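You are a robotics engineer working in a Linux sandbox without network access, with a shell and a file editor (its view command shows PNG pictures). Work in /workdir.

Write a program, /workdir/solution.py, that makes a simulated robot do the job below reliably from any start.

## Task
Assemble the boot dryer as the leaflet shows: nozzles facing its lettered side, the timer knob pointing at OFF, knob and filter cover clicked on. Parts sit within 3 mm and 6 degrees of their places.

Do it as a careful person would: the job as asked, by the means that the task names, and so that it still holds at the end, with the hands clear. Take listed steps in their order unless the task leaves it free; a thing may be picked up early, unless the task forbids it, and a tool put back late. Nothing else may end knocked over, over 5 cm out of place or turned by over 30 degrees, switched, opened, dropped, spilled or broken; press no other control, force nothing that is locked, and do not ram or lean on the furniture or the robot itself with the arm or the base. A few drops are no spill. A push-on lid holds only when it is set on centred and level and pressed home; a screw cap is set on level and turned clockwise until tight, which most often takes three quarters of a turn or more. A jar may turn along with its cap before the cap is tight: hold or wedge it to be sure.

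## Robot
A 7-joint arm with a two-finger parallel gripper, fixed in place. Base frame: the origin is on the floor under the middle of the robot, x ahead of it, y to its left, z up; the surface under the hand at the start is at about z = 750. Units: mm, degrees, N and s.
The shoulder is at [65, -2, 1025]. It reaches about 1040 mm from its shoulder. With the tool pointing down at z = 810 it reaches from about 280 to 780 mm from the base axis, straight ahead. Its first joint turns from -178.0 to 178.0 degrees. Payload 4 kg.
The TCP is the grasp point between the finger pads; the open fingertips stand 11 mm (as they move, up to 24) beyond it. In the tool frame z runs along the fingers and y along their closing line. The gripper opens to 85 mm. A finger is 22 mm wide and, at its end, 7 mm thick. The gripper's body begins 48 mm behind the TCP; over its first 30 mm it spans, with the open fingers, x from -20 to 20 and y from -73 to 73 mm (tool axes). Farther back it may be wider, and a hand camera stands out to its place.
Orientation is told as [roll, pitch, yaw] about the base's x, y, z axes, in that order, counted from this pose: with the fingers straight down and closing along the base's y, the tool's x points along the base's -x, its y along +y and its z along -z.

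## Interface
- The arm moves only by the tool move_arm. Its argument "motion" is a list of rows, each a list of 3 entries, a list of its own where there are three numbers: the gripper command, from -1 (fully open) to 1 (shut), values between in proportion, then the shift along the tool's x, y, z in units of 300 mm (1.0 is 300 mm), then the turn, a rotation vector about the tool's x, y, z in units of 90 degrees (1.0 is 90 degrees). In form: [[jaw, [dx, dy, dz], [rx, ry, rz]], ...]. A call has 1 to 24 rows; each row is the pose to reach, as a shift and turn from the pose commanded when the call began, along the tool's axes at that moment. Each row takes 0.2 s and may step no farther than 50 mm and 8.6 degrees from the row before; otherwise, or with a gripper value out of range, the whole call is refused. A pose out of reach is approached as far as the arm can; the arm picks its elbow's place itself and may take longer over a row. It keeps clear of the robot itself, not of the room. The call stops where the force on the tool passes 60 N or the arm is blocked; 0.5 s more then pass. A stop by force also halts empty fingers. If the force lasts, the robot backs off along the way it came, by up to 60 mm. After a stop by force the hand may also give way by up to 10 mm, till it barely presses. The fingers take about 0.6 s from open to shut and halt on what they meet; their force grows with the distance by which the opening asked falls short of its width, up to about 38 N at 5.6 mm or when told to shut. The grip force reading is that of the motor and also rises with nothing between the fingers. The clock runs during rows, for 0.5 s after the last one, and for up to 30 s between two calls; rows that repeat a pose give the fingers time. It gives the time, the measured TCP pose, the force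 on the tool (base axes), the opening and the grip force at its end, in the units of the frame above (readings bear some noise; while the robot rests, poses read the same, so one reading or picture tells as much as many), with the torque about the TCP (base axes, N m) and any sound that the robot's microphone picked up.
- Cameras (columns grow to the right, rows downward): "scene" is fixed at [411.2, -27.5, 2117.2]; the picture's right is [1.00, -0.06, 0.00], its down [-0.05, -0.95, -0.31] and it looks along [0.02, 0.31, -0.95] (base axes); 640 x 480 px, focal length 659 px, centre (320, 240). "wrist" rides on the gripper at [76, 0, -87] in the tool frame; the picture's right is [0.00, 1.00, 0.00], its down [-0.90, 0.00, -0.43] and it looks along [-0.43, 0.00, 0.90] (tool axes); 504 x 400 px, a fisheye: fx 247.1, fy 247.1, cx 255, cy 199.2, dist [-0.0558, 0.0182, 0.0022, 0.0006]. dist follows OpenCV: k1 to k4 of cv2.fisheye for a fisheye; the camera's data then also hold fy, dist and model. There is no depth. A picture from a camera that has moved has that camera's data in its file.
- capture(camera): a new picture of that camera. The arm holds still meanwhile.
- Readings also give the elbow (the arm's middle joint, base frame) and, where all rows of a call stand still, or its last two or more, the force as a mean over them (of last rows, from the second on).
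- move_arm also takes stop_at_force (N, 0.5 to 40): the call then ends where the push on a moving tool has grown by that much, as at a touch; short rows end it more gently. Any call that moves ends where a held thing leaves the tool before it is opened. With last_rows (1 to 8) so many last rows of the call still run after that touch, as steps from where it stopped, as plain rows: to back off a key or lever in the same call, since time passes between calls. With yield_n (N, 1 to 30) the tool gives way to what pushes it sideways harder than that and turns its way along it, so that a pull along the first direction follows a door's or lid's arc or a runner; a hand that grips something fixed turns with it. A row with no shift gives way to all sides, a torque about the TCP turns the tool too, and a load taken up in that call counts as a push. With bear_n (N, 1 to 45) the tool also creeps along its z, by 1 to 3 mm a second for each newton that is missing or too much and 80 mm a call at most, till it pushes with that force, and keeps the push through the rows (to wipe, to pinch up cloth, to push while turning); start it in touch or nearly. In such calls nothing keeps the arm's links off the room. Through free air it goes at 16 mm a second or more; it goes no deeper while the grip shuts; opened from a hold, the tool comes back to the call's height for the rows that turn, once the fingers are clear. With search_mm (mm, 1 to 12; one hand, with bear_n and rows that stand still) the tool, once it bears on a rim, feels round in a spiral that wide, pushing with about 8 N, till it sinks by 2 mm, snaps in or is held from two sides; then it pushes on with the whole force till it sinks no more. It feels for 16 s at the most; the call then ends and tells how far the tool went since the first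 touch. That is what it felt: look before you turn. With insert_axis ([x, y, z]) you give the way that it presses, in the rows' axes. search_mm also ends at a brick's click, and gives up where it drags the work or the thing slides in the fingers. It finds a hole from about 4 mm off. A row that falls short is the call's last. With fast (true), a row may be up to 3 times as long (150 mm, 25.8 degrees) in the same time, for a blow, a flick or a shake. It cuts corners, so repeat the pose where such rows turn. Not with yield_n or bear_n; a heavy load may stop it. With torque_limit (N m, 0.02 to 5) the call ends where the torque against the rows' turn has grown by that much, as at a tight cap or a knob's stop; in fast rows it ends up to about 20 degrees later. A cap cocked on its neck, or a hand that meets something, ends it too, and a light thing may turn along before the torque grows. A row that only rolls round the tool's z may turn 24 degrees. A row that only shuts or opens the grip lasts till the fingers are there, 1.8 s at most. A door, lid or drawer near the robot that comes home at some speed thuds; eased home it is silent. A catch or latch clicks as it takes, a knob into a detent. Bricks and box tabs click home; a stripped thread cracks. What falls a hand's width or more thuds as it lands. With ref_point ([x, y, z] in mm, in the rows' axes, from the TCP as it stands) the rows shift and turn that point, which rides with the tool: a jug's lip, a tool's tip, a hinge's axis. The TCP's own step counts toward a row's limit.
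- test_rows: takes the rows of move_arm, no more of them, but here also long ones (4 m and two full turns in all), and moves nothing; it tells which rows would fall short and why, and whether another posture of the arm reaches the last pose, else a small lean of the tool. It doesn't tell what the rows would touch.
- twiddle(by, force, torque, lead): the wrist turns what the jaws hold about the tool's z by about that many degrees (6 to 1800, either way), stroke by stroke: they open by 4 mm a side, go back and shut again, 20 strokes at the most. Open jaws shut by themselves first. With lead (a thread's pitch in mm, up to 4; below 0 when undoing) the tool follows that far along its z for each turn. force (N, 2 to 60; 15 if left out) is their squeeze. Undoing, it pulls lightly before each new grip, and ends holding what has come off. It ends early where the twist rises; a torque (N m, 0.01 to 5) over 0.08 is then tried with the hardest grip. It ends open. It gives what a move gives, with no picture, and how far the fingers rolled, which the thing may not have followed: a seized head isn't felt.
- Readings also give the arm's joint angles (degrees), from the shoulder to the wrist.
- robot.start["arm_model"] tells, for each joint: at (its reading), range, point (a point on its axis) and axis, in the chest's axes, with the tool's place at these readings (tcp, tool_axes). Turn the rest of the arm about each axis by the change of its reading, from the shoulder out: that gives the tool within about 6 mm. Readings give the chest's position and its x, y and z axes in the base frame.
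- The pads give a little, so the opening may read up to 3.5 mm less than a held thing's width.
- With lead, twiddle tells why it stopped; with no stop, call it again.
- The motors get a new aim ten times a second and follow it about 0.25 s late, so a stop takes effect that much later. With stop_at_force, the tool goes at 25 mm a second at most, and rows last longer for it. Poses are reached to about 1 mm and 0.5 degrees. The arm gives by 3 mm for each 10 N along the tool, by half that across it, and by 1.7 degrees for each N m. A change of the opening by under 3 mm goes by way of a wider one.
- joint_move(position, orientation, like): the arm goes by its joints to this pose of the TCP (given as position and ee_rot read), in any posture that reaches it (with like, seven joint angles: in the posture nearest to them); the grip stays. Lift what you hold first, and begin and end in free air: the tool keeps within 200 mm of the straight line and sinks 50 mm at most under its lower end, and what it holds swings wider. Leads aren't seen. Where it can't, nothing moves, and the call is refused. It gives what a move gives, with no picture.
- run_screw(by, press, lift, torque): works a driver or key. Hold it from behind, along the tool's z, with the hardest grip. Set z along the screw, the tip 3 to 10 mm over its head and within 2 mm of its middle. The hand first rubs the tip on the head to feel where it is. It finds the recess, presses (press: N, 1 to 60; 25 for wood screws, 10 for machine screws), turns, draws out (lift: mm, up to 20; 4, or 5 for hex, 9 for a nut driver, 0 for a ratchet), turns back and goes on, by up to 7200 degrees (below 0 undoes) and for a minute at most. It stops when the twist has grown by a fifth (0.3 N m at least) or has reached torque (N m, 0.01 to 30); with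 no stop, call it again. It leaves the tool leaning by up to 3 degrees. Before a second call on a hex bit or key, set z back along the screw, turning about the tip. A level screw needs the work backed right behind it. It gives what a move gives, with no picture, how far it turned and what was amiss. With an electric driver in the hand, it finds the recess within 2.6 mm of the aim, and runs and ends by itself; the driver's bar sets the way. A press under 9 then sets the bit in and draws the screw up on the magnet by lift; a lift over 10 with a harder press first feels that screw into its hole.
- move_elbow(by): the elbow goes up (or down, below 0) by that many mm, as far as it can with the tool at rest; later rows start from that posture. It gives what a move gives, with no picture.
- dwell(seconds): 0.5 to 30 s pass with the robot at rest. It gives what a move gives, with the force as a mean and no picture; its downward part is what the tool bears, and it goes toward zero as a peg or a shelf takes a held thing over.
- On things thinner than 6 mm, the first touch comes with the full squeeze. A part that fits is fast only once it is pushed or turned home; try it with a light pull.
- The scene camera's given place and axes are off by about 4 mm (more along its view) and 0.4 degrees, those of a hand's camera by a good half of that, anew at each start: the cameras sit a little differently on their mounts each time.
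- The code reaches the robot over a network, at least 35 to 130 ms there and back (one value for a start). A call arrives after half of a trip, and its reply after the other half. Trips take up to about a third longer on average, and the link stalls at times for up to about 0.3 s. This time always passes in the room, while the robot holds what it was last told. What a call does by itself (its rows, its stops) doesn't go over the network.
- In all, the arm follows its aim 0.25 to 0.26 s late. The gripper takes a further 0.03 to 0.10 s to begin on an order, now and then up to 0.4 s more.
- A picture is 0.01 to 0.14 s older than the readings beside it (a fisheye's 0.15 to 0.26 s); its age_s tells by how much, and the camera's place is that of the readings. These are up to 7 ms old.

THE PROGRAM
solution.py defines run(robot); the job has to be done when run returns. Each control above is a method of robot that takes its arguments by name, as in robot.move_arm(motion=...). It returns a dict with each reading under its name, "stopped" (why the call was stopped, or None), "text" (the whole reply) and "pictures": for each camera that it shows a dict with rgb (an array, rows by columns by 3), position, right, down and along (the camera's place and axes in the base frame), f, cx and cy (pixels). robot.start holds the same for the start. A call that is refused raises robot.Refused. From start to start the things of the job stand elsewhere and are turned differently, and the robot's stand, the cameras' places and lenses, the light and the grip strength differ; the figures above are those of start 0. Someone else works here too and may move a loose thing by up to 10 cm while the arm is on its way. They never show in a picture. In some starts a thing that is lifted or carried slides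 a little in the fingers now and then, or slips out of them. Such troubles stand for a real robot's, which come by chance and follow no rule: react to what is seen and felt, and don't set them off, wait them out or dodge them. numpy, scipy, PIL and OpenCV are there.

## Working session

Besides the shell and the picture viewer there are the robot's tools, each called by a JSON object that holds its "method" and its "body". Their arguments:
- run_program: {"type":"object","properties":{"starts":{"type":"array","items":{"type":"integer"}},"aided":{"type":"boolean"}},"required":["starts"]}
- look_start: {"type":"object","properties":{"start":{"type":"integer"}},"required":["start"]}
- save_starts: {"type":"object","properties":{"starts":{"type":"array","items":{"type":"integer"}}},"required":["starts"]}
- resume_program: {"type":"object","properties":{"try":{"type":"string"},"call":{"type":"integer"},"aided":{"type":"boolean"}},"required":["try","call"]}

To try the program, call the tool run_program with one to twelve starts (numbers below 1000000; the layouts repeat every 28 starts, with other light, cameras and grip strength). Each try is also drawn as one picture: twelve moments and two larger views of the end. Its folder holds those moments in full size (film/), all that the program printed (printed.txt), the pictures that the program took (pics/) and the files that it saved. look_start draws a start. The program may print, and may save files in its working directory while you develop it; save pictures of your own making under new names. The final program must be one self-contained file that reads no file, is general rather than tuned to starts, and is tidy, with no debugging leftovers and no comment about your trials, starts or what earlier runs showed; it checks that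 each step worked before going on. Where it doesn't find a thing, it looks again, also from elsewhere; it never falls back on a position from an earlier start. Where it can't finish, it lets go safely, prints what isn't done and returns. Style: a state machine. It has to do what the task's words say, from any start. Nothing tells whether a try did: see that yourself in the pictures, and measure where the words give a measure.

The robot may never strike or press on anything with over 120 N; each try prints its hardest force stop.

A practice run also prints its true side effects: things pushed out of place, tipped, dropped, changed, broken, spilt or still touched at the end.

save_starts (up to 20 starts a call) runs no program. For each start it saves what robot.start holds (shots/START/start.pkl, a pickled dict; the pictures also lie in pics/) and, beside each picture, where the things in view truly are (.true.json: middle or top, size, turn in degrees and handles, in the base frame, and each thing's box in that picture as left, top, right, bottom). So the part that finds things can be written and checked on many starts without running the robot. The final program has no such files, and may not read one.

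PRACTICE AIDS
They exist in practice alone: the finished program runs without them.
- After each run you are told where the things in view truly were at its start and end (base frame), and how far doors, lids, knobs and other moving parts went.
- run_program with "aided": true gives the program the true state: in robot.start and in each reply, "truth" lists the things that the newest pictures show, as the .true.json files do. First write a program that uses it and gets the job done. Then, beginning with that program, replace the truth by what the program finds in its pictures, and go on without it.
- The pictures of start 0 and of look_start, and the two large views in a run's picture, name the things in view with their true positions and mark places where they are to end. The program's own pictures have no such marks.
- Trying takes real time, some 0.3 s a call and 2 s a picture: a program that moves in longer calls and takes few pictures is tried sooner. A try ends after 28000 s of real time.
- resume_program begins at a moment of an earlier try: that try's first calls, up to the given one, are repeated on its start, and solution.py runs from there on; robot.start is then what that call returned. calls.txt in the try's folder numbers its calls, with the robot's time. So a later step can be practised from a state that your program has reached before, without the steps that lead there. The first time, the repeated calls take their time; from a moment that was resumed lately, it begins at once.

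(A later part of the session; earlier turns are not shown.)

```bash
cd /workdir && cat src/80_job.py
```

```text
# ----------------------------------------------------------------------------
# The job, as a state machine. Each state is a method that returns the next state.
# ----------------------------------------------------------------------------

TABLE_HEIGHT = 750.0
SURVEY_HALF = 520.0
CONVINCING, LIKELY, DOUBTFUL = 0.48, 0.40, 0.27
AIM_TOLERANCE, SEAT_TOLERANCE = 3.0, 3.2
FREE_STEP, LOADED_STEP = 40.0, 20.0     # per row
MOST_SETBACKS = 20                      # for one seat
MOST_SETBACKS_IN_ALL = 60
TRIES_PER_GRASP = 3
ALL_ROUND = ((-15, 10, 100), (0, 40, 0), (0, 0, 0), (15, 10, -100))     # from the left, near, far and right


class State(Enum):
    UNFOLD = auto()
    FIND_BASE = auto()
    SURVEY = auto()
    CHOOSE = auto()
    SEARCH = auto()
    FIND_DRYER = auto()
    SHOVE = auto()
    APPROACH = auto()
    GRASP = auto()
    CARRY = auto()
    ALIGN = auto()
    MEASURE = auto()
    REPLAN = auto()
    LOWER = auto()
    TURN = auto()
    PRESS = auto()
    RELEASE = auto()
    INSPECT = auto()
    REVIEW = auto()
    GIVE_UP = auto()
    WITHDRAW = auto()
    DONE = auto()


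class Assembly:
    def __init__(self, robot):
        self.arm, self.scene = Arm(robot), Scene()
        self.reach = self.arm.reach
        self.move = None        # the transfer in progress
        self.push = None        # the shove in progress
        self.gauge = None       # only while a part is in the hand
        self.views = []         # of the part that is about to be grasped
        self.hints = []         # places to look at for missing parts
        self.misses = 0         # failed tries to seat the part with this grasp
        self.setbacks = 0       # since the last part was fitted
        self.all_setbacks = 0
        self.swept = False      # the whole table has been searched, and a part is still missing
        self.searches = 0       # in vain, for the part that is needed next
        self.reviews = 0

    def run(self):
        state = State.UNFOLD
        while state is not State.DONE:
            try:
                state = getattr(self, state.name.lower())()
            except self.arm.robot.Refused as refusal:
                ending = state in (State.GIVE_UP, State.WITHDRAW)
                state = State.DONE if ending else self.setback(f"a call was refused: {refusal}", State.GIVE_UP)

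    def setback(self, what, then):
        """Tell of a mishap or an extra step. There is a limit to them."""
        print(f"{what.capitalize()}.")
        self.setbacks += 1
        self.all_setbacks += 1
        return State.GIVE_UP if self.setbacks > MOST_SETBACKS or self.all_setbacks > MOST_SETBACKS_IN_ALL else then

    # ---- moving ------------------------------------------------------------

    @property
    def holding(self):
        return self.gauge is not None

    def planner(self):
        return Planner(self.reach, self.scene, self.move.part if self.holding else None)

    def travel(self, goal):
        arm, may_untangle = self.arm, True
        if self.holding:
            step, opening, grip = LOADED_STEP, self.move.part.kind.width, self.move.grip
        else:
            step, opening, grip = FREE_STEP, FULL_OPENING * (1 - arm.jaw) / 2, None
        while not arm.follow(self.planner().route(arm.tool, goal, opening, step, grip), step + 5):
            if not may_untangle or not arm.tangled:
                return False
            self.rise(max(self.scene.floor + SURVEY_HEIGHT - arm.tool[2, 3], 0))
            arm.jump(self.reach.attainable(arm.tool))
            may_untangle = False
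        arm.raise_elbow() if self.holding else arm.mend_posture()
        return arm.follow([goal], step)

    def back_away(self):
        self.arm.follow([self.reach.attainable(backed_off(self.arm.tool, WITHDRAWAL))], LOADED_STEP)

    def rise(self, height):
        self.arm.follow([self.reach.attainable(shifted(self.arm.tool, height * UP))], LOADED_STEP)

    def let_go(self):
        self.arm.ease_off()
        self.arm.grip(self.move.part.kind.width + 12)
        self.gauge = None
        self.back_away()

    def lay_down(self):
        """Lower the held part onto a free place of the table, however it is held, and let go."""
        arm, floor = self.arm, self.scene.floor
        for spot in self.planner().spots[:1]:
            self.travel(self.reach.attainable(pose((*spot[:2], floor + 150), plumb(arm.tool)[:3, :3])))
        arm.push_down(arm.tool[2, 3] - floor, 4, 3)
        self.move.part.frame = arm.tool @ self.move.grip
        self.let_go()

    def still_holding(self):
        return self.arm.opening > self.move.part.kind.width - 8

    def dropped(self):
        part, arm = self.move.part, self.arm
        self.gauge, taken_from = None, part.centre
        part.frame = arm.tool @ self.move.grip
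        self.lose(part)
        self.hints.append(taken_from)
        arm.grip(FULL_OPENING)
        self.back_away()
        return self.setback(f"the {part.kind.name} slipped out of the fingers", State.CHOOSE)

    # ---- looking -----------------------------------------------------------

    def look_at(self, target, distance, styles):
        views = []
        if not self.holding:
            self.arm.set_opening(FULL_OPENING)
        for tool in self.planner().viewpoints(target, distance, styles):
            if self.travel(tool):
                views.append(self.arm.look())
        return views

    def look_from_above(self, *polar):
        arm, goal = self.arm, self.reach.attainable(self.reach.from_polar(*polar))
        raised = self.reach.attainable(shifted(arm.tool, max(goal[2, 3] - arm.tool[2, 3], 0) * UP))
        if not arm.follow([raised, *self.reach.arc(raised, goal)]):
            arm.jump(goal)
        arm.mend_posture()
        return arm.look()

    def ranked(self, matches):
        """The matches for which there is room, with their scores lowered for doubts, the best first."""
        matches = [(score - self.scene.doubt(part), part) for score, part in matches if self.scene.has_room_for(part)]
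        return sorted((match for match in matches if match[0] > DOUBTFUL), key=lambda match: -match[0])

    def take_stock(self, views):
        """Note the parts that stand round the base, the things that look like them, and doubtful places."""
        scene, middle = self.scene, self.scene.base[:3, 3]
        for kind in (NOZZLE, COVER, EXTENSION, TUBE, FILTER, KNOB):
            matches = self.ranked(find_upright(views, kind, middle, SURVEY_HALF, scene.floor, scene.bodies()))
            for score, part in sorted(matches, key=lambda match: flat_distance(match[1].centre, middle) / 2000 - match[0]):
                if not scene.has_room_for(part):
                    continue
                if scene.missing(kind) <= 0:
                    scene.refuted.append(part.centre)
                elif score > CONVINCING:
                    scene.add(part)
                else:
                    self.hints.append(part.centre)

    def sightings(self, views, kind, middle, half):
        """Where the views may show a missing part in any pose, as (score, thing), the best first."""
        scene, others = self.scene, self.scene.bodies()
        relief = Relief(scene, scene.points())
        matches = find_upright(views, kind, middle, half, scene.floor, others)
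        if flat_distance(middle, scene.base[:3, 3]) < half + DECK_HALF.max():
            on_deck = find_upright(views, kind, scene.base[:3, 3], DECK_HALF.max(), scene.floor + DECK_HEIGHT, others)
            matches += [(score, part) for score, part in on_deck
                        if flat_distance(part.centre, middle) < half and relief.supports(part)]
        matches += find_fallen(views, kind, middle, half, relief, others)
        for seat in scene.open_seats():
            if seat.kind is kind and flat_distance(scene.place_of(seat)[:3, 3], middle) < half:
                part = Thing(kind, scene.place_of(seat), True)
                rim, seen = quality(views, (WELL_RIM, scene.base))
                matches.append(((0.75 - rim) * min(seen, 1), part) if kind is FILTER else rated(views, part, others))
        return self.ranked(matches)

    def study(self, suspect):
        """Look at a supposed part from close by, and add the part that is really there."""
        scene, kind = self.scene, suspect.kind
        scene.loose.append(suspect)
        views = self.look_at(suspect.centre, 220, ALL_ROUND)
        scene.loose.remove(suspect)
        for score, part in self.sightings(views, kind, suspect.centre, 60)[:1] if views else []:
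            if score > LIKELY - 0.06 * self.searches:
                facing = max(views, key=lambda view: abs(unit(view.eye - part.centre) @ part.frame[:3, 2]))
                part.frame = right_way_round(facing, part)
                return scene.add(part)
        scene.unconfirmed.append(suspect.centre)

    def lose(self, part):
        """Forget where a part is, and note where to look for it."""
        scene = self.scene
        scene.ceiling = max(0 if scene.complete else scene.ceiling, part.centre[2] + part.kind.shape.radius)
        scene.loose.remove(part)
        self.hints.insert(0, part.centre)

    def held_bodies(self, view):
        return [(self.move.part.kind.shape, view.tool @ self.move.grip)] if self.holding else []

    def parts_in_place(self, views, focus):
        """Check the loose parts around focus against new pictures; follow or forget those that have moved."""
        scene, unchanged = self.scene, True
        for part in [part for part in scene.loose if flat_distance(part.centre, focus) < 190]:
            others = scene.bodies(part)
            _, score, seen = refit(views, part, others)
            if seen < 0.6 or score > DOUBTFUL:
                continue
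            unchanged = False
            starts = turned_about(part.frame, part.centre, span(0 if part.upright else 10, 5))
            moved = replace(part, frame=scan(views, part.kind.shape, starts, 24, 3, others)[0])
            score, moved = polished(views, rated(views, moved, others), others)
            if score > CONVINCING and not part.propped:
                part.frame = moved.frame
            else:
                print(f"The {part.kind.name} is no longer where it was.")
                self.lose(part)
        return unchanged

    def dryer_in_place(self, views, about=None):
        """Check the dryer against new pictures; with about, also refine its pose around that point."""
        scene = self.scene
        others = scene.bodies(self.move.part if self.holding else None)[1:] + self.held_bodies(views[0])
        pivot = scene.base if about is None else pose(about)
        frame = fit(views, scene.dryer, pivot, [3, 3, 0, 0, 0, 1], others)
        score, seen = quality(views, (scene.dryer[0], frame), others)
        if about is not None and score > CONVINCING and seen > 0.4:
            self.relocate_dryer(frame)
        return score > DOUBTFUL or seen < 0.4

    def relocate_dryer(self, frame):
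        if self.move and self.move.seat:
            self.move.goal = frame @ inverse(self.scene.base) @ self.move.goal
        self.scene.base = frame

    def seated_pose(self, views, seat):
        """The pose of the part in or on a seat, or None if the views do not show it there."""
        def refined(start, shift, lean):
            frame = fit(views, (shape, start), start, [shift, shift, shift, lean, lean, 5 * (kind is NOZZLE)], others)
            return *quality(views, (shape, frame), others), frame

        kind, shape, place, others = seat.kind, seat.kind.shape, self.scene.place_of(seat), self.scene.bodies()
        if kind is FILTER:      # it shows only by hiding the well's rim
            score, seen = quality(views, (WELL_RIM, self.scene.base))
            return place if score < 0.55 and seen > 0.3 else None
        if kind is NOZZLE:
            place = scan(views, shape, turned_about(place, place[:3, 3], span(40, 5)), 0, 2, others)[0]
        score, seen, frame = refined(place, 0.6, 0.3)
        if not kind.clicks:
            stuck = refined(scan(views, shape, stuck_poses(place, seat.depth), 2, 2, others)[0], 1.5, 2)
            if stuck[0] > max(score + 0.08, LIKELY):
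                score, seen, frame = stuck
        if score < DOUBTFUL and seen > 0.5:
            return None
        aims = [pointer_heading(view, frame) for view in views] if kind is KNOB else []
        aims = [wrap(aim + 90) for aim in aims if aim is not None]
        return frame @ pose(rotation=yawed(np.median(aims))) if aims else frame

    def fault_at(self, views, seat):
        """What is wrong with the part in a seat, or None. A part that does not sit right counts as loose."""
        scene, kind = self.scene, seat.kind
        frame, place = self.seated_pose(views, seat), scene.place_of(seat)
        if frame is None:
            scene.loose.append(Thing(kind, shifted(place, seat.depth * UP)))
            self.lose(scene.loose[-1])
            return f"the {kind.name} is not in its seat"
        middle = kind.shape.centre * UP
        if not kind.clicks and np.linalg.norm(apply(frame, middle) - apply(place, middle)) > SEAT_TOLERANCE:
            scene.add(Thing(kind, frame, propped=True))
            return f"the {kind.name} is not fully home"
        askew = wrap(heading(frame[:, 0]) - heading(place[:, 0]))
        if kind.directed and abs(askew) > AIM_TOLERANCE:
            scene.add(Thing(kind, frame))
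            return f"the {kind.name} is turned by {askew:.0f} degrees"
        return None

    # ---- states: finding things --------------------------------------------

    def unfold(self):
        """Rise above everything on the table and turn the camera outward."""
        arm = self.arm
        arm.look()
        arm.follow([shifted(arm.tool, max(TABLE_HEIGHT + SURVEY_HEIGHT + 60 - arm.tool[2, 3], 0) * UP)])
        bearing = self.reach.polar(arm.tool)[0]
        for distance in (450, 400, 500):
            if arm.jump(self.reach.from_polar(bearing, distance, TABLE_HEIGHT + SURVEY_HEIGHT + 50, 0, 30)):
                break
        return State.FIND_BASE

    def find_base(self):
        bearing = self.reach.polar(self.arm.tool)[0]
        for outward, change in itertools.product((30, 45), (0, 35, -35, -70, 70, 105, -105)):
            polar = np.clip(bearing + change, -165, 165), 450, TABLE_HEIGHT + SURVEY_HEIGHT + 30, 0, outward
            self.arm.jump(self.reach.from_polar(*polar))
            self.scene.base = find_base([self.look_from_above(*polar)], TABLE_HEIGHT)
            if self.scene.base is not None:
                return State.SURVEY
        return self.setback("the base was not found", State.GIVE_UP)

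    def survey(self):
        """Look all round the base, calibrate the camera on it, and map the table."""
        scene, lens = self.scene, self.arm.lens
        bearing, distance = self.reach.polar(scene.base @ pose(rotation=TOOL_DOWN))[:2]
        aside, height = np.degrees(220 / distance), scene.floor + SURVEY_HEIGHT
< truncated lines 314-356 >
..._at(target, 320 - 60 * self.searches, ALL_ROUND):
                if not self.dryer_in_place(views):
                    return State.FIND_DRYER
                self.parts_in_place(views, target)
                self.gather(views, target)
        self.hints, self.swept = [], not scene.complete
        if found():
            return State.CHOOSE
        self.searches += 1
        scene.unconfirmed.clear()
        return self.setback(f"the {kind.name} was not found", State.SEARCH if self.searches < 2 else State.GIVE_UP)

    def gather(self, views, middle):
        """Add the missing parts that the views show, after a close look at any that does not stand in plain sight."""
        scene, studied = self.scene, []
        for kind in [kind for kind in PART_KINDS if scene.missing(kind) > 0]:
            for score, part in self.sightings(views, kind, middle, 260):
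                fresh = scene.has_room_for(part) and all(flat_distance(part.centre, place) > 40 for place in studied)
                if fresh and scene.missing(kind) > 0 and len(studied) < 3:
                    if score > 0.6 and part.upright and not part.propped:
                        scene.add(part)
                    else:
                        studied.append(part.centre)
                        self.study(part)

    def find_dryer(self):
        scene = self.scene
        for distance, styles in ((380, ALL_ROUND[:2]), (450, ALL_ROUND[2:])):
            views = self.look_at(apply(scene.base, (0, 0, DECK_HEIGHT)), distance, styles)
            frame = find_dryer(views, scene.dryer, [body for view in views for body in self.held_bodies(view)])
            if frame is not None:
                self.relocate_dryer(frame)
                return self.setback("the dryer had to be found again", State.REPLAN if self.holding else State.CHOOSE)
        return self.setback("the dryer was not found again", State.GIVE_UP)

    # ---- states: taking a part ---------------------------------------------

    def choose(self):
        """Pick the next seat in the leaflet's order, and a part and a grasp for it. Fallen parts come first."""
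        scene, seats = self.scene, self.scene.open_seats()
        if not seats:
            return State.REVIEW
        parts = [part for part in scene.loose if part.kind is seats[0].kind]
        if not parts or self.hints and not scene.complete:
            return State.SEARCH
        astray = [part for part in scene.loose
                  if (scene.on_deck(part.centre) or not part.upright) and (part in parts or not part.parked)]
        parts = sorted(astray, key=lambda part: part.upright)[:1] or parts
        part = parts[0]
        if part.kind is not seats[0].kind:
            seats = [seat for seat in SEATS if seat.kind is part.kind and seat not in scene.filled]
        if scene.on_deck(part.centre):
            seat = min(seats, key=lambda seat: flat_distance(scene.place_of(seat)[:3, 3], part.centre))
        else:
            seat = max(seats, key=lambda seat: flat_distance(scene.place_of(seat)[:3, 3], self.reach.shoulder))
        plan = plan_next(self.reach, scene, parts, seat)
        if (plan is None or plan.cost > 2 * CLEARING_COST) and not part.upright and len(astray) == 1:
            if scene.loosen_nearest(part.centre):
                return self.setback(f"a fitted part is in the way of the {part.kind.name}", State.CHOOSE)
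        if plan is None:
            return self.setback(f"there is no way to take the {part.kind.name} to its place", State.GIVE_UP)
        if isinstance(plan, Shove):
            self.push = plan
            return State.SHOVE
        self.move = plan
        return State.APPROACH

    def shove(self):
        """Push a part gently out of a place where the fingers cannot take it."""
        arm, push, part = self.arm, self.push, self.push.part
        arm.set_opening(0)
        if self.travel(self.planner().standoff(push.start)):
            if not self.parts_in_place([arm.look()], part.centre):
                return self.setback("things have moved", State.CHOOSE)
            self.scene.tried.append(push.start[:3, 3])
            if arm.follow([push.start], 10, stop_at_force=4):
                arm.follow([shifted(push.start, push.shift)], 4, stop_at_force=4)
                part.frame = shifted(part.frame, arm.tool[:3, 3] - push.start[:3, 3])
                arm.follow([shifted(arm.tool, -5 * unit(push.shift))], stop_at_force=4)
            else:
                self.scene.note_obstacle(arm.tool, 0)
        self.back_away()
        self.lose(part)
        return self.setback(f"the {part.kind.name} lay where it could not be grasped", State.CHOOSE)

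    def approach(self):
        """Go to just behind the grasp and check the part and its neighbours from there."""
        move, part, scene = self.move, self.move.part, self.scene
        self.arm.set_opening(move.opening)
        if not self.travel(self.planner().standoff(move.pick)):
            self.back_away()
            return self.setback(f"the way to the {part.kind.name} is blocked", State.CHOOSE)
        view = self.arm.look()
        if not self.dryer_in_place([view]):
            return State.FIND_DRYER
        if not self.parts_in_place([view], part.centre):
            return self.setback("things have moved", State.CHOOSE)
        planned, self.views = part.frame, [view]
        part.frame = refit(self.views, part, scene.bodies(part))[0]
        part.frame = right_way_round(view, part)
        if part.kind is KNOB and part.upright:
            aim = pointer_heading(view, part.frame)
            if aim is None:
                scene.set_aside(part)
                self.hints = [scene.base[:3, 3]]
                return self.setback("this red thing has no pointer", State.CHOOSE)
            part.frame = part.frame @ pose(rotation=yawed(aim + 90))
        change = inverse(planned) @ part.frame
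        if np.linalg.norm(change[:3, 3]) > 5 or np.linalg.norm(turn_vector(change)) > 5:
            return State.CHOOSE
        return State.GRASP

    def grasp(self):
        arm, move, part = self.arm, self.move, self.move.part
        self.scene.tried.append(move.pick[:3, 3])
        if not arm.follow([move.pick], 10, stop_at_force=6):
            self.scene.note_obstacle(arm.tool, move.opening)
            self.back_away()
            return self.setback(f"the fingers met something beside the {part.kind.name}", State.CHOOSE)
        view = arm.look()
        others = self.scene.bodies(part)
        part.frame = refit(self.views + [view], part, others)[0]
        _, score, seen = refit([view], part, others)
        if score < DOUBTFUL and seen > 0.4:
            self.back_away()
            self.lose(part)
            return self.setback(f"the {part.kind.name} is not between the fingers", State.CHOOSE)
        if np.linalg.norm(move.pick[:3, 3] - arm.tool[:3, 3]) > 1.2:
            arm.follow([move.pick], 3, stop_at_force=6)
        arm.grip(0)
        if abs(arm.opening - part.kind.width) > 5:
            arm.grip(move.opening)
            self.back_away()
            self.lose(part)
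            self.scene.unconfirmed += [part.centre] * part.propped
            return self.setback(f"the fingers did not close on the {part.kind.name} as they should", State.CHOOSE)
        self.scene.tried.pop()
        grip = inverse(arm.tool) @ part.frame
        grip[1, 3] = move.grip[1, 3]
        self.gauge, self.misses, arm.clicked = GripGauge(arm.look(), part, grip), 0, False
        move.grip = self.gauge.first_grip
        if move.grip is not grip:
            return self.setback(f"the {part.kind.name} has shifted as the fingers closed", State.REPLAN)
        in_its_seat = move.seat and np.linalg.norm(part.frame[:3, 3] - move.goal[:3, 3]) < 3 and part.upright
        return State.TURN if in_its_seat and (part.kind.directed or part.kind.clicks) else State.CARRY

    # ---- states: putting it in its place -----------------------------------

    def carry(self):
        arrived = self.travel(self.move.hover)
        if not self.still_holding():
            return self.dropped()
        if not arrived:
            self.rise(40)
            return self.setback("the way to the place is blocked", State.CARRY)
        return State.ALIGN

    def align(self):
        """Check the part in the hand and its place in one picture."""
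        move = self.move
        view = self.arm.look()
        if not self.gauge.confirms(view, move.grip):
            return State.MEASURE
        aim = pointer_heading(view.of_held_part(), move.grip) if move.part.kind is KNOB else None
        if aim is not None:
            move.grip = move.grip @ pose(rotation=yawed(aim + 90))
            if abs(wrap(aim + 90)) > 8:
                return self.setback("the knob has turned in the fingers", State.REPLAN)
        return State.LOWER if not move.seat or self.dryer_in_place([view], move.goal[:3, 3]) else State.FIND_DRYER

    def measure(self):
        """Find out how the part sits in the fingers now."""
        move = self.move
        self.travel(self.planner().against_table(self.arm.tool, move.grip))
        if not self.still_holding():
            return self.dropped()
        grip = self.gauge.measure(self.arm.look(), move.grip)
        if grip is not None:
            move.grip = grip
            return self.setback(f"the {move.part.kind.name} has slid in the fingers", State.REPLAN)
        self.travel(move.hover)
        return State.LOWER if self.still_holding() else self.dropped()

    def replan(self):
        """Find a way on for a part that the hand no longer holds as planned: to its seat, else to the table."""
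        move, planner = self.move, self.planner()
        move.part.frame = plumb(self.arm.tool) @ move.grip
        for seat in (move.seat if self.misses < TRIES_PER_GRASP else None, None):
            if (seat or planner.spots) and (new := planner.as_held(move, seat)).cost < NO_WAY:
                self.move = new
                return State.CARRY
        self.lay_down()
        self.lose(move.part)
        return self.setback(f"the {move.part.kind.name} could not be stood up as it was held", State.CHOOSE)

    def lower(self):
        """Feel the part down into its seat, or onto the table."""
        arm, move, kind, seat = self.arm, self.move, self.move.part.kind, self.move.seat
        fall = 0 if seat and kind.clicks else self.planner().let_go_heights(move.release[None])[0]
        arm.settle(shifted(move.release, max(seat.hover if seat else 5, fall) * UP))

        def remaining():
            return arm.tool[2, 3] - move.release[2, 3] - fall

        def caught():
            return seat and self.still_holding() and not arm.clicked and remaining() > 3 + 2 * kind.clicks

        if self.still_holding():
            arm.push_down(remaining() + (3 if seat and not fall else 1.5), 5, 1.5)
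        if caught():
            arm.push_down(remaining() + 1.5, 8)
        if caught():
            on_the_rim = remaining() + fall > seat.depth - 5
            arm.feel_down(8, 5 if on_the_rim else 1.5)
        if not self.still_holding():
            return self.dropped()
        if seat and kind.clicks:
            return State.PRESS if remaining() < 6 else self.missed()
        if not seat or remaining() < 3:
            return State.RELEASE
        may_drop_in = (self.misses or kind is FILTER) and remaining() + fall < seat.depth - 8
        return State.RELEASE if may_drop_in else self.missed()

    def missed(self):
        self.arm.follow([self.move.hover], 5, stop_at_force=20)
        if not self.still_holding():
            return self.dropped()
        self.misses += 1
        return self.setback(f"the {self.move.part.kind.name} did not go home",
                            State.MEASURE if self.misses < TRIES_PER_GRASP else State.REPLAN)

    def turn(self):
        """Turn a part that is already in its seat to where it should point."""
        move = self.move
        if move.part.kind.directed:
            angle = wrap(heading(move.goal[:, 0]) - heading(move.part.frame[:, 0]))
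            steps = np.linspace(0, angle, int(abs(angle) / 3) + 2)[1:]
            self.arm.follow(turned_about(self.arm.tool, move.part.frame[:3, 3], steps), torque_limit=0.5)
        if move.part.kind.clicks:
            self.arm.push_down(6, 14)
        return State.RELEASE

    def press(self):
        """Press the cover or the knob on until it clicks."""
        for force in (14, 20, 26):
            if not self.arm.clicked:
                self.arm.push_down(0.3 * force + 1, force)
        if not self.still_holding():
            return self.dropped()
        return State.RELEASE if self.arm.clicked else self.missed()

    def release(self):
        self.let_go()
        return State.INSPECT

    def inspect(self):
        move, part, scene = self.move, self.move.part, self.scene
        view = self.arm.look()
        if move.seat is None:
            part.frame, part.propped, part.parked = move.goal, False, True
            part.frame = refit([view], part, scene.bodies(part))[0]
            self.parts_in_place([view], part.centre)
            return self.setback(f"the {part.kind.name} had to be set down on the way", State.CHOOSE)
        scene.loose.remove(part)
        fault = self.fault_at([view], move.seat)
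        if fault:
            return self.setback(fault, State.CHOOSE)
        scene.filled.append(move.seat)
        scene.tried.clear()
        self.setbacks = self.searches = 0
        print(f"Fitted: {part.kind.name} ({len(scene.filled)} of {len(SEATS)}).")
        return State.CHOOSE

    # ---- states: ending ----------------------------------------------------

    def review(self):
        """Look the finished dryer over from all sides."""
        scene = self.scene
        self.reviews += 1
        views = self.look_at(apply(scene.base, (0, 0, 130)), 300, ALL_ROUND)
        if views and not self.dryer_in_place(views):
            return State.FIND_DRYER
        for seat in reversed(SEATS):
            if seat.kind in (NOZZLE, KNOB, COVER):
                scene.filled.remove(seat)
                fault = self.fault_at(views, seat)
                if fault:
                    return self.setback(fault, State.CHOOSE if self.reviews < 4 else State.GIVE_UP)
                scene.filled.append(seat)
        print("The boot dryer is assembled.")
        return State.WITHDRAW

    def give_up(self):
        """Set down what the hand holds, and tell what is left."""
        if self.holding:
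            self.lay_down()
        print("Not done: " + ", ".join(seat.kind.name for seat in SEATS if seat not in self.scene.filled) + ".")
        return State.WITHDRAW

    def withdraw(self):
        if self.scene.base is not None:
            bearing = heading(self.scene.base[:3, 3] - self.reach.shoulder)
            self.travel(self.reach.from_polar(bearing, 380, self.scene.floor + SURVEY_HEIGHT + 50, 0, 20))
        return State.DONE


def run(robot):
    Assembly(robot).run()
```

```bash
cd /workdir && sed -n 310,358p src/80_job.py; cat src/10_geom.py src/20_mesh.py
```

```text
        """Look all round the base, calibrate the camera on it, and map the table."""
        scene, lens = self.scene, self.arm.lens
        bearing, distance = self.reach.polar(scene.base @ pose(rotation=TOOL_DOWN))[:2]
        aside, height = np.degrees(220 / distance), scene.floor + SURVEY_HEIGHT
        views = [self.look_from_above(bearing + side * aside, reach, height, 0, outward, twist)
                 for side, reach, outward, twist in (
                     (0, distance - 80, 15, 100), (1, distance - 120, 25, 0), (1.2, 330, 15, 0), (-1.2, 330, 15, 0),
                     (-1, distance - 120, 25, 0), (0, distance - 80, 15, -100), (0, distance - 150, 25, 0))]
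        base = find_base(views[-1:], scene.floor)
        if base is None:
            return self.setback("the base is no longer where it was", State.FIND_BASE)

        def calibrate(frame, pictures):
            return fit(pictures, (BASE.shape, frame), frame, [20, 20, 10, 0, 0, 10], reaches=(5, 3, 2, 1.5, 1.5),
                       lens_slack=[3, 3, 3, 0.4, 0.4, 0.4, 0.5])

        scene.base = calibrate(base, views)
        scene.leaflet = find_leaflet([views[k] for k in (0, 1, 4, 5)], scene.base)
        scene.base = calibrate(scene.base, views + self.look_at(
            apply(scene.base, (0, 0, DECK_HEIGHT)), 230, ((0, 30, 0), (20, 10, 120), (-20, 10, -120))))
        if quality(views, scene.dryer)[0] < 0.6:
            lens[:] = 0
            return self.setback("the pictures of the base do not agree", State.SURVEY)
        fixed = scene.bodies()
        self.take_stock(views)
        scene.map_table(TableMap(views, scene.base[:3, 3], SURVEY_HALF, scene.floor, fixed))
        return State.CHOOSE

    def search(self):
        """Look for missing parts: first where they were last seen, then all round the base."""
        def found():
            return any(part.kind is kind for part in scene.loose)

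        scene, visited = self.scene, []
        kind = scene.open_seats()[0].kind
        around = [apply(scene.base, yawed(angle) @ (radius, 0, 0)) for radius in (220, 420) for angle in range(0, 360, 45)]
        around.sort(key=lambda place: flat_distance(place, self.hints[0] if self.hints else scene.base[:3, 3]))
        hinted = len(self.hints)
        for count, place in enumerate(self.hints + around + [scene.base[:3, 3]]):
            if scene.complete or self.swept and found() and count >= hinted:
                break
            target = np.r_[place[:2], scene.floor + DECK_HEIGHT * scene.on_deck(place)]
            reachable = scene.inside(target) > -FARTHEST_ASTRAY * 0.7 and 200 < flat_distance(target, self.reach.shoulder) < 1000
            if not reachable or any(flat_distance(target, other) < 90 for other in visited):
                continue
            visited.append(target)
            if views := self.look_at(target, 320 - 60 * self.searches, ALL_ROUND):
                if not self.dryer_in_place(views):
                    return State.FIND_DRYER
import copy
import itertools
from dataclasses import dataclass, field, replace
from enum import Enum, auto
from functools import cached_property, lru_cache

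import cv2
import numpy as np
from scipy.ndimage import gaussian_filter
from scipy.spatial import ConvexHull
from scipy.spatial.transform import Rotation

# ----------------------------------------------------------------------------
# Rigid motions. A pose is a 4 x 4 matrix; lengths in mm, angles in degrees.
# ----------------------------------------------------------------------------

UP = np.array([0.0, 0.0, 1.0])
TOOL_DOWN = np.diag([-1.0, 1.0, -1.0])


def pose(position=(0, 0, 0), rotation=None):
    result = np.eye(4)
    result[:3, 3] = position
    if rotation is not None:
        result[:3, :3] = rotation
    return result


def turn(vector):
    """Rotation matrix of a rotation vector."""
    return cv2.Rodrigues(np.radians(np.asarray(vector, float)))[0]


def turn_vector(rotation):
    return Rotation.from_matrix(rotation[:3, :3]).as_rotvec(degrees=True)


def yawed(angle):
    return turn([0, 0, angle])


def inverse(frame):
    return pose(-frame[:3, :3].T @ frame[:3, 3], frame[:3, :3].T)


def apply(frame, points):
    """The points moved by a pose; with a stack of poses, one set of points for each."""
    origin = frame[:3, 3] if frame.ndim == 2 else frame[:, None, :3, 3]
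    return np.asarray(points) @ np.swapaxes(frame[..., :3, :3], -1, -2) + origin


def nudged(frame, change, about):
    """frame after a shift and a turn (six numbers) along the axes of the pose about."""
    return about @ pose(change[:3], turn(change[3:6])) @ inverse(about) @ frame


def shifted(frame, offset):
    result = frame.copy()
    result[..., :3, 3] += offset
    return result


def unit(vectors):
    return vectors / (np.linalg.norm(vectors, axis=-1, keepdims=True) + 1e-12)


def wrap(angle):
    return (angle + 180.0) % 360.0 - 180.0


def heading(vector):
    return np.degrees(np.arctan2(vector[..., 1], vector[..., 0]))


def tilt_of(frame):
    return np.degrees(np.arccos(np.clip(frame[..., 2, 2], -1, 1)))


def tipped(up):
    """The least rotation that makes a direction point up."""
    up = unit(np.asarray(up, float))
    return turn(unit(np.cross(up, UP)) * np.degrees(np.arccos(up[2])))


def in_batches(function, items, size=128):
    """function(items), worked out piecemeal to spare memory."""
    return np.concatenate([function(items[k:k + size]) for k in range(0, len(items), size)] or [np.zeros(0)])


def flat_distance(a, b):
    return np.linalg.norm(np.asarray(a)[..., :2] - np.asarray(b)[..., :2], axis=-1)


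# ----------------------------------------------------------------------------
# Shapes: surfaces lofted through rings, with a rough colour for each band.
# ----------------------------------------------------------------------------

BACKDROP = (165, 165, 165)
HOLE = (25, 25, 25)


def ring(radius, z, at=(0, 0), sides=40):
    angles = np.arange(sides) * 2 * np.pi / sides
    return np.c_[at[0] + radius * np.cos(angles), at[1] + radius * np.sin(angles), np.full(sides, z)]


def oval(ahead, z, tilt, half_width, half_depth, sides=40):
    """A cross-section of a duct that bends towards -y."""
    section = ring(1.0, 0.0, sides=sides) * (half_width, half_depth, 0)
    return apply(pose((0, -ahead, z), turn([tilt, 0, 0])), section)


def lathe(profile, at=(0, 0), sides=40):
    """A loft from rows of (radius, height, colour of the band up to the next row)."""
    return [(ring(r, float(z), at, sides), colour) for r, z, colour in profile]


def block(low, high, colour=None):
    (x0, y0, z0), (x1, y1, z1) = low, high
    corners = np.array([[x0, y0], [x1, y0], [x1, y1], [x0, y1]], float)
    middle = np.tile(corners.mean(0), (4, 1))
    levels = ((middle, z0), (corners, z0), (corners, z1), (middle, z1))
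    return [(np.c_[xy, np.full(4, z)], colour) for xy, z in levels]


class Shape:
    """A mesh of quads. Bands without a colour hide things but give no edges."""

    def __init__(self, *lofts):
        self.lofts = lofts
        quads, colours, edges = [], [], []
        for loft in lofts:
            first, sides = len(quads), len(loft[0][0])
            for band, ((low, colour), (high, _)) in enumerate(zip(loft, loft[1:])):
                for k in range(sides):
                    n, here = (k + 1) % sides, len(quads)
                    quads.append([low[k], low[n], high[n], high[k]])
                    colours.append(colour or (np.nan,) * 3)
                    edges.append((low[n], high[n], here, first + band * sides + n))
                    if band:
                        edges.append((low[k], low[n], here - sides, here))
        self.quads, self.colours = np.array(quads), np.array(colours, float)
        self.normals = unit(np.cross(self.quads[:, 2] - self.quads[:, 0], self.quads[:, 3] - self.quads[:, 1]))
        self.middles = self.quads.mean(1)
        self.ends = np.array([edge[:2] for edge in edges])
        self.faces = np.array([edge[2:] for edge in edges])
        self.corners = np.unique(self.quads.reshape(-1, 3), axis=0)
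        self.centre = (self.corners.min(0) + self.corners.max(0)) / 2
        self.radius = np.linalg.norm(self.corners - self.centre, axis=1).max()

    def moved_lofts(self, frame):
        return [[(apply(frame, points), colour) for points, colour in loft] for loft in self.lofts]

    @cached_property
    def cloud(self):
        """Points spread over the surface, for clearance checks."""
        spacing = 4.0 if self.radius < 100 else 7.0
        points = []
        for a, b, c, d in self.quads:
            across = max(np.linalg.norm(b - a), np.linalg.norm(c - d))
            s = np.linspace(0, 1, int(across / spacing) + 2)[:, None, None]
            t = np.linspace(0, 1, int(np.linalg.norm(d - a) / spacing) + 2)[None, :, None]
            points.append(((a + s * (b - a)) * (1 - t) + (d + s * (c - d)) * t).reshape(-1, 3))
        points = np.vstack(points)
        points = points[np.argsort(-points[:, 2])]
        return points[np.unique(np.round(points / spacing), axis=0, return_index=True)[1]]

    def facing(self, eye):
        return np.sum(self.normals * (eye - self.middles), 1) > 0

    def outline(self, eye, spacing):
        """Points on the edges that face eye, with their tangents, the way into the nearer
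        band, its colour, the colour step towards it, and whether they stand against the backdrop."""
        front = self.facing(eye)
        a, b = self.faces.T
        near, far = np.where(front[a], a, b), np.where(front[a], b, a)
        outer = (front[a] != front[b]) & np.any(self.colours[far] != HOLE, 1)
        step = self.colours[near] - np.where(outer[:, None], BACKDROP, self.colours[far])
        keep = np.flatnonzero(front[near] & (np.nan_to_num(np.abs(step)).max(1) > 0))
        span = self.ends[keep, 1] - self.ends[keep, 0]
        run = np.r_[0, np.cumsum(np.linalg.norm(span, axis=1))]
        along = np.arange(spacing / 2, run[-1], spacing)
        index = np.searchsorted(run, along, side="right") - 1
        share = (along - run[index]) / np.diff(run)[index]
        edge = keep[index]
        points = self.ends[edge, 0] + span[index] * share[:, None]
        inward = unit(self.middles[near[edge]] - self.ends[edge].mean(1))
        return points, unit(span[index]), inward, self.colours[near[edge]], step[edge], outer[edge]

    def hides(self, eye, points):
        """Which of the points lie behind this shape as seen from eye."""
        rays = points - eye
        reach = np.linalg.norm(rays, axis=1)
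        rays = rays / reach[:, None]
        hidden = np.zeros(len(points), bool)
        near = np.linalg.norm(np.cross(rays, self.centre - eye), axis=1) < self.radius
        if near.any():
            front = self.facing(eye)
            corners, normals = self.quads[front] - eye, self.normals[front]
            inside = np.ones((near.sum(), len(corners)), bool)
            for k in range(4):
                inside &= rays[near] @ np.cross(corners[:, k - 1], corners[:, k]).T <= 1e-9
            ray, face = np.nonzero(inside)
            ray = np.flatnonzero(near)[ray]
            slope = np.minimum(np.sum(rays[ray] * normals[face], 1), -1e-9)
            depth = np.sum(corners[face, 0] * normals[face], 1) / slope
            hidden[ray[depth < reach[ray] - 3]] = True
        return hidden
```

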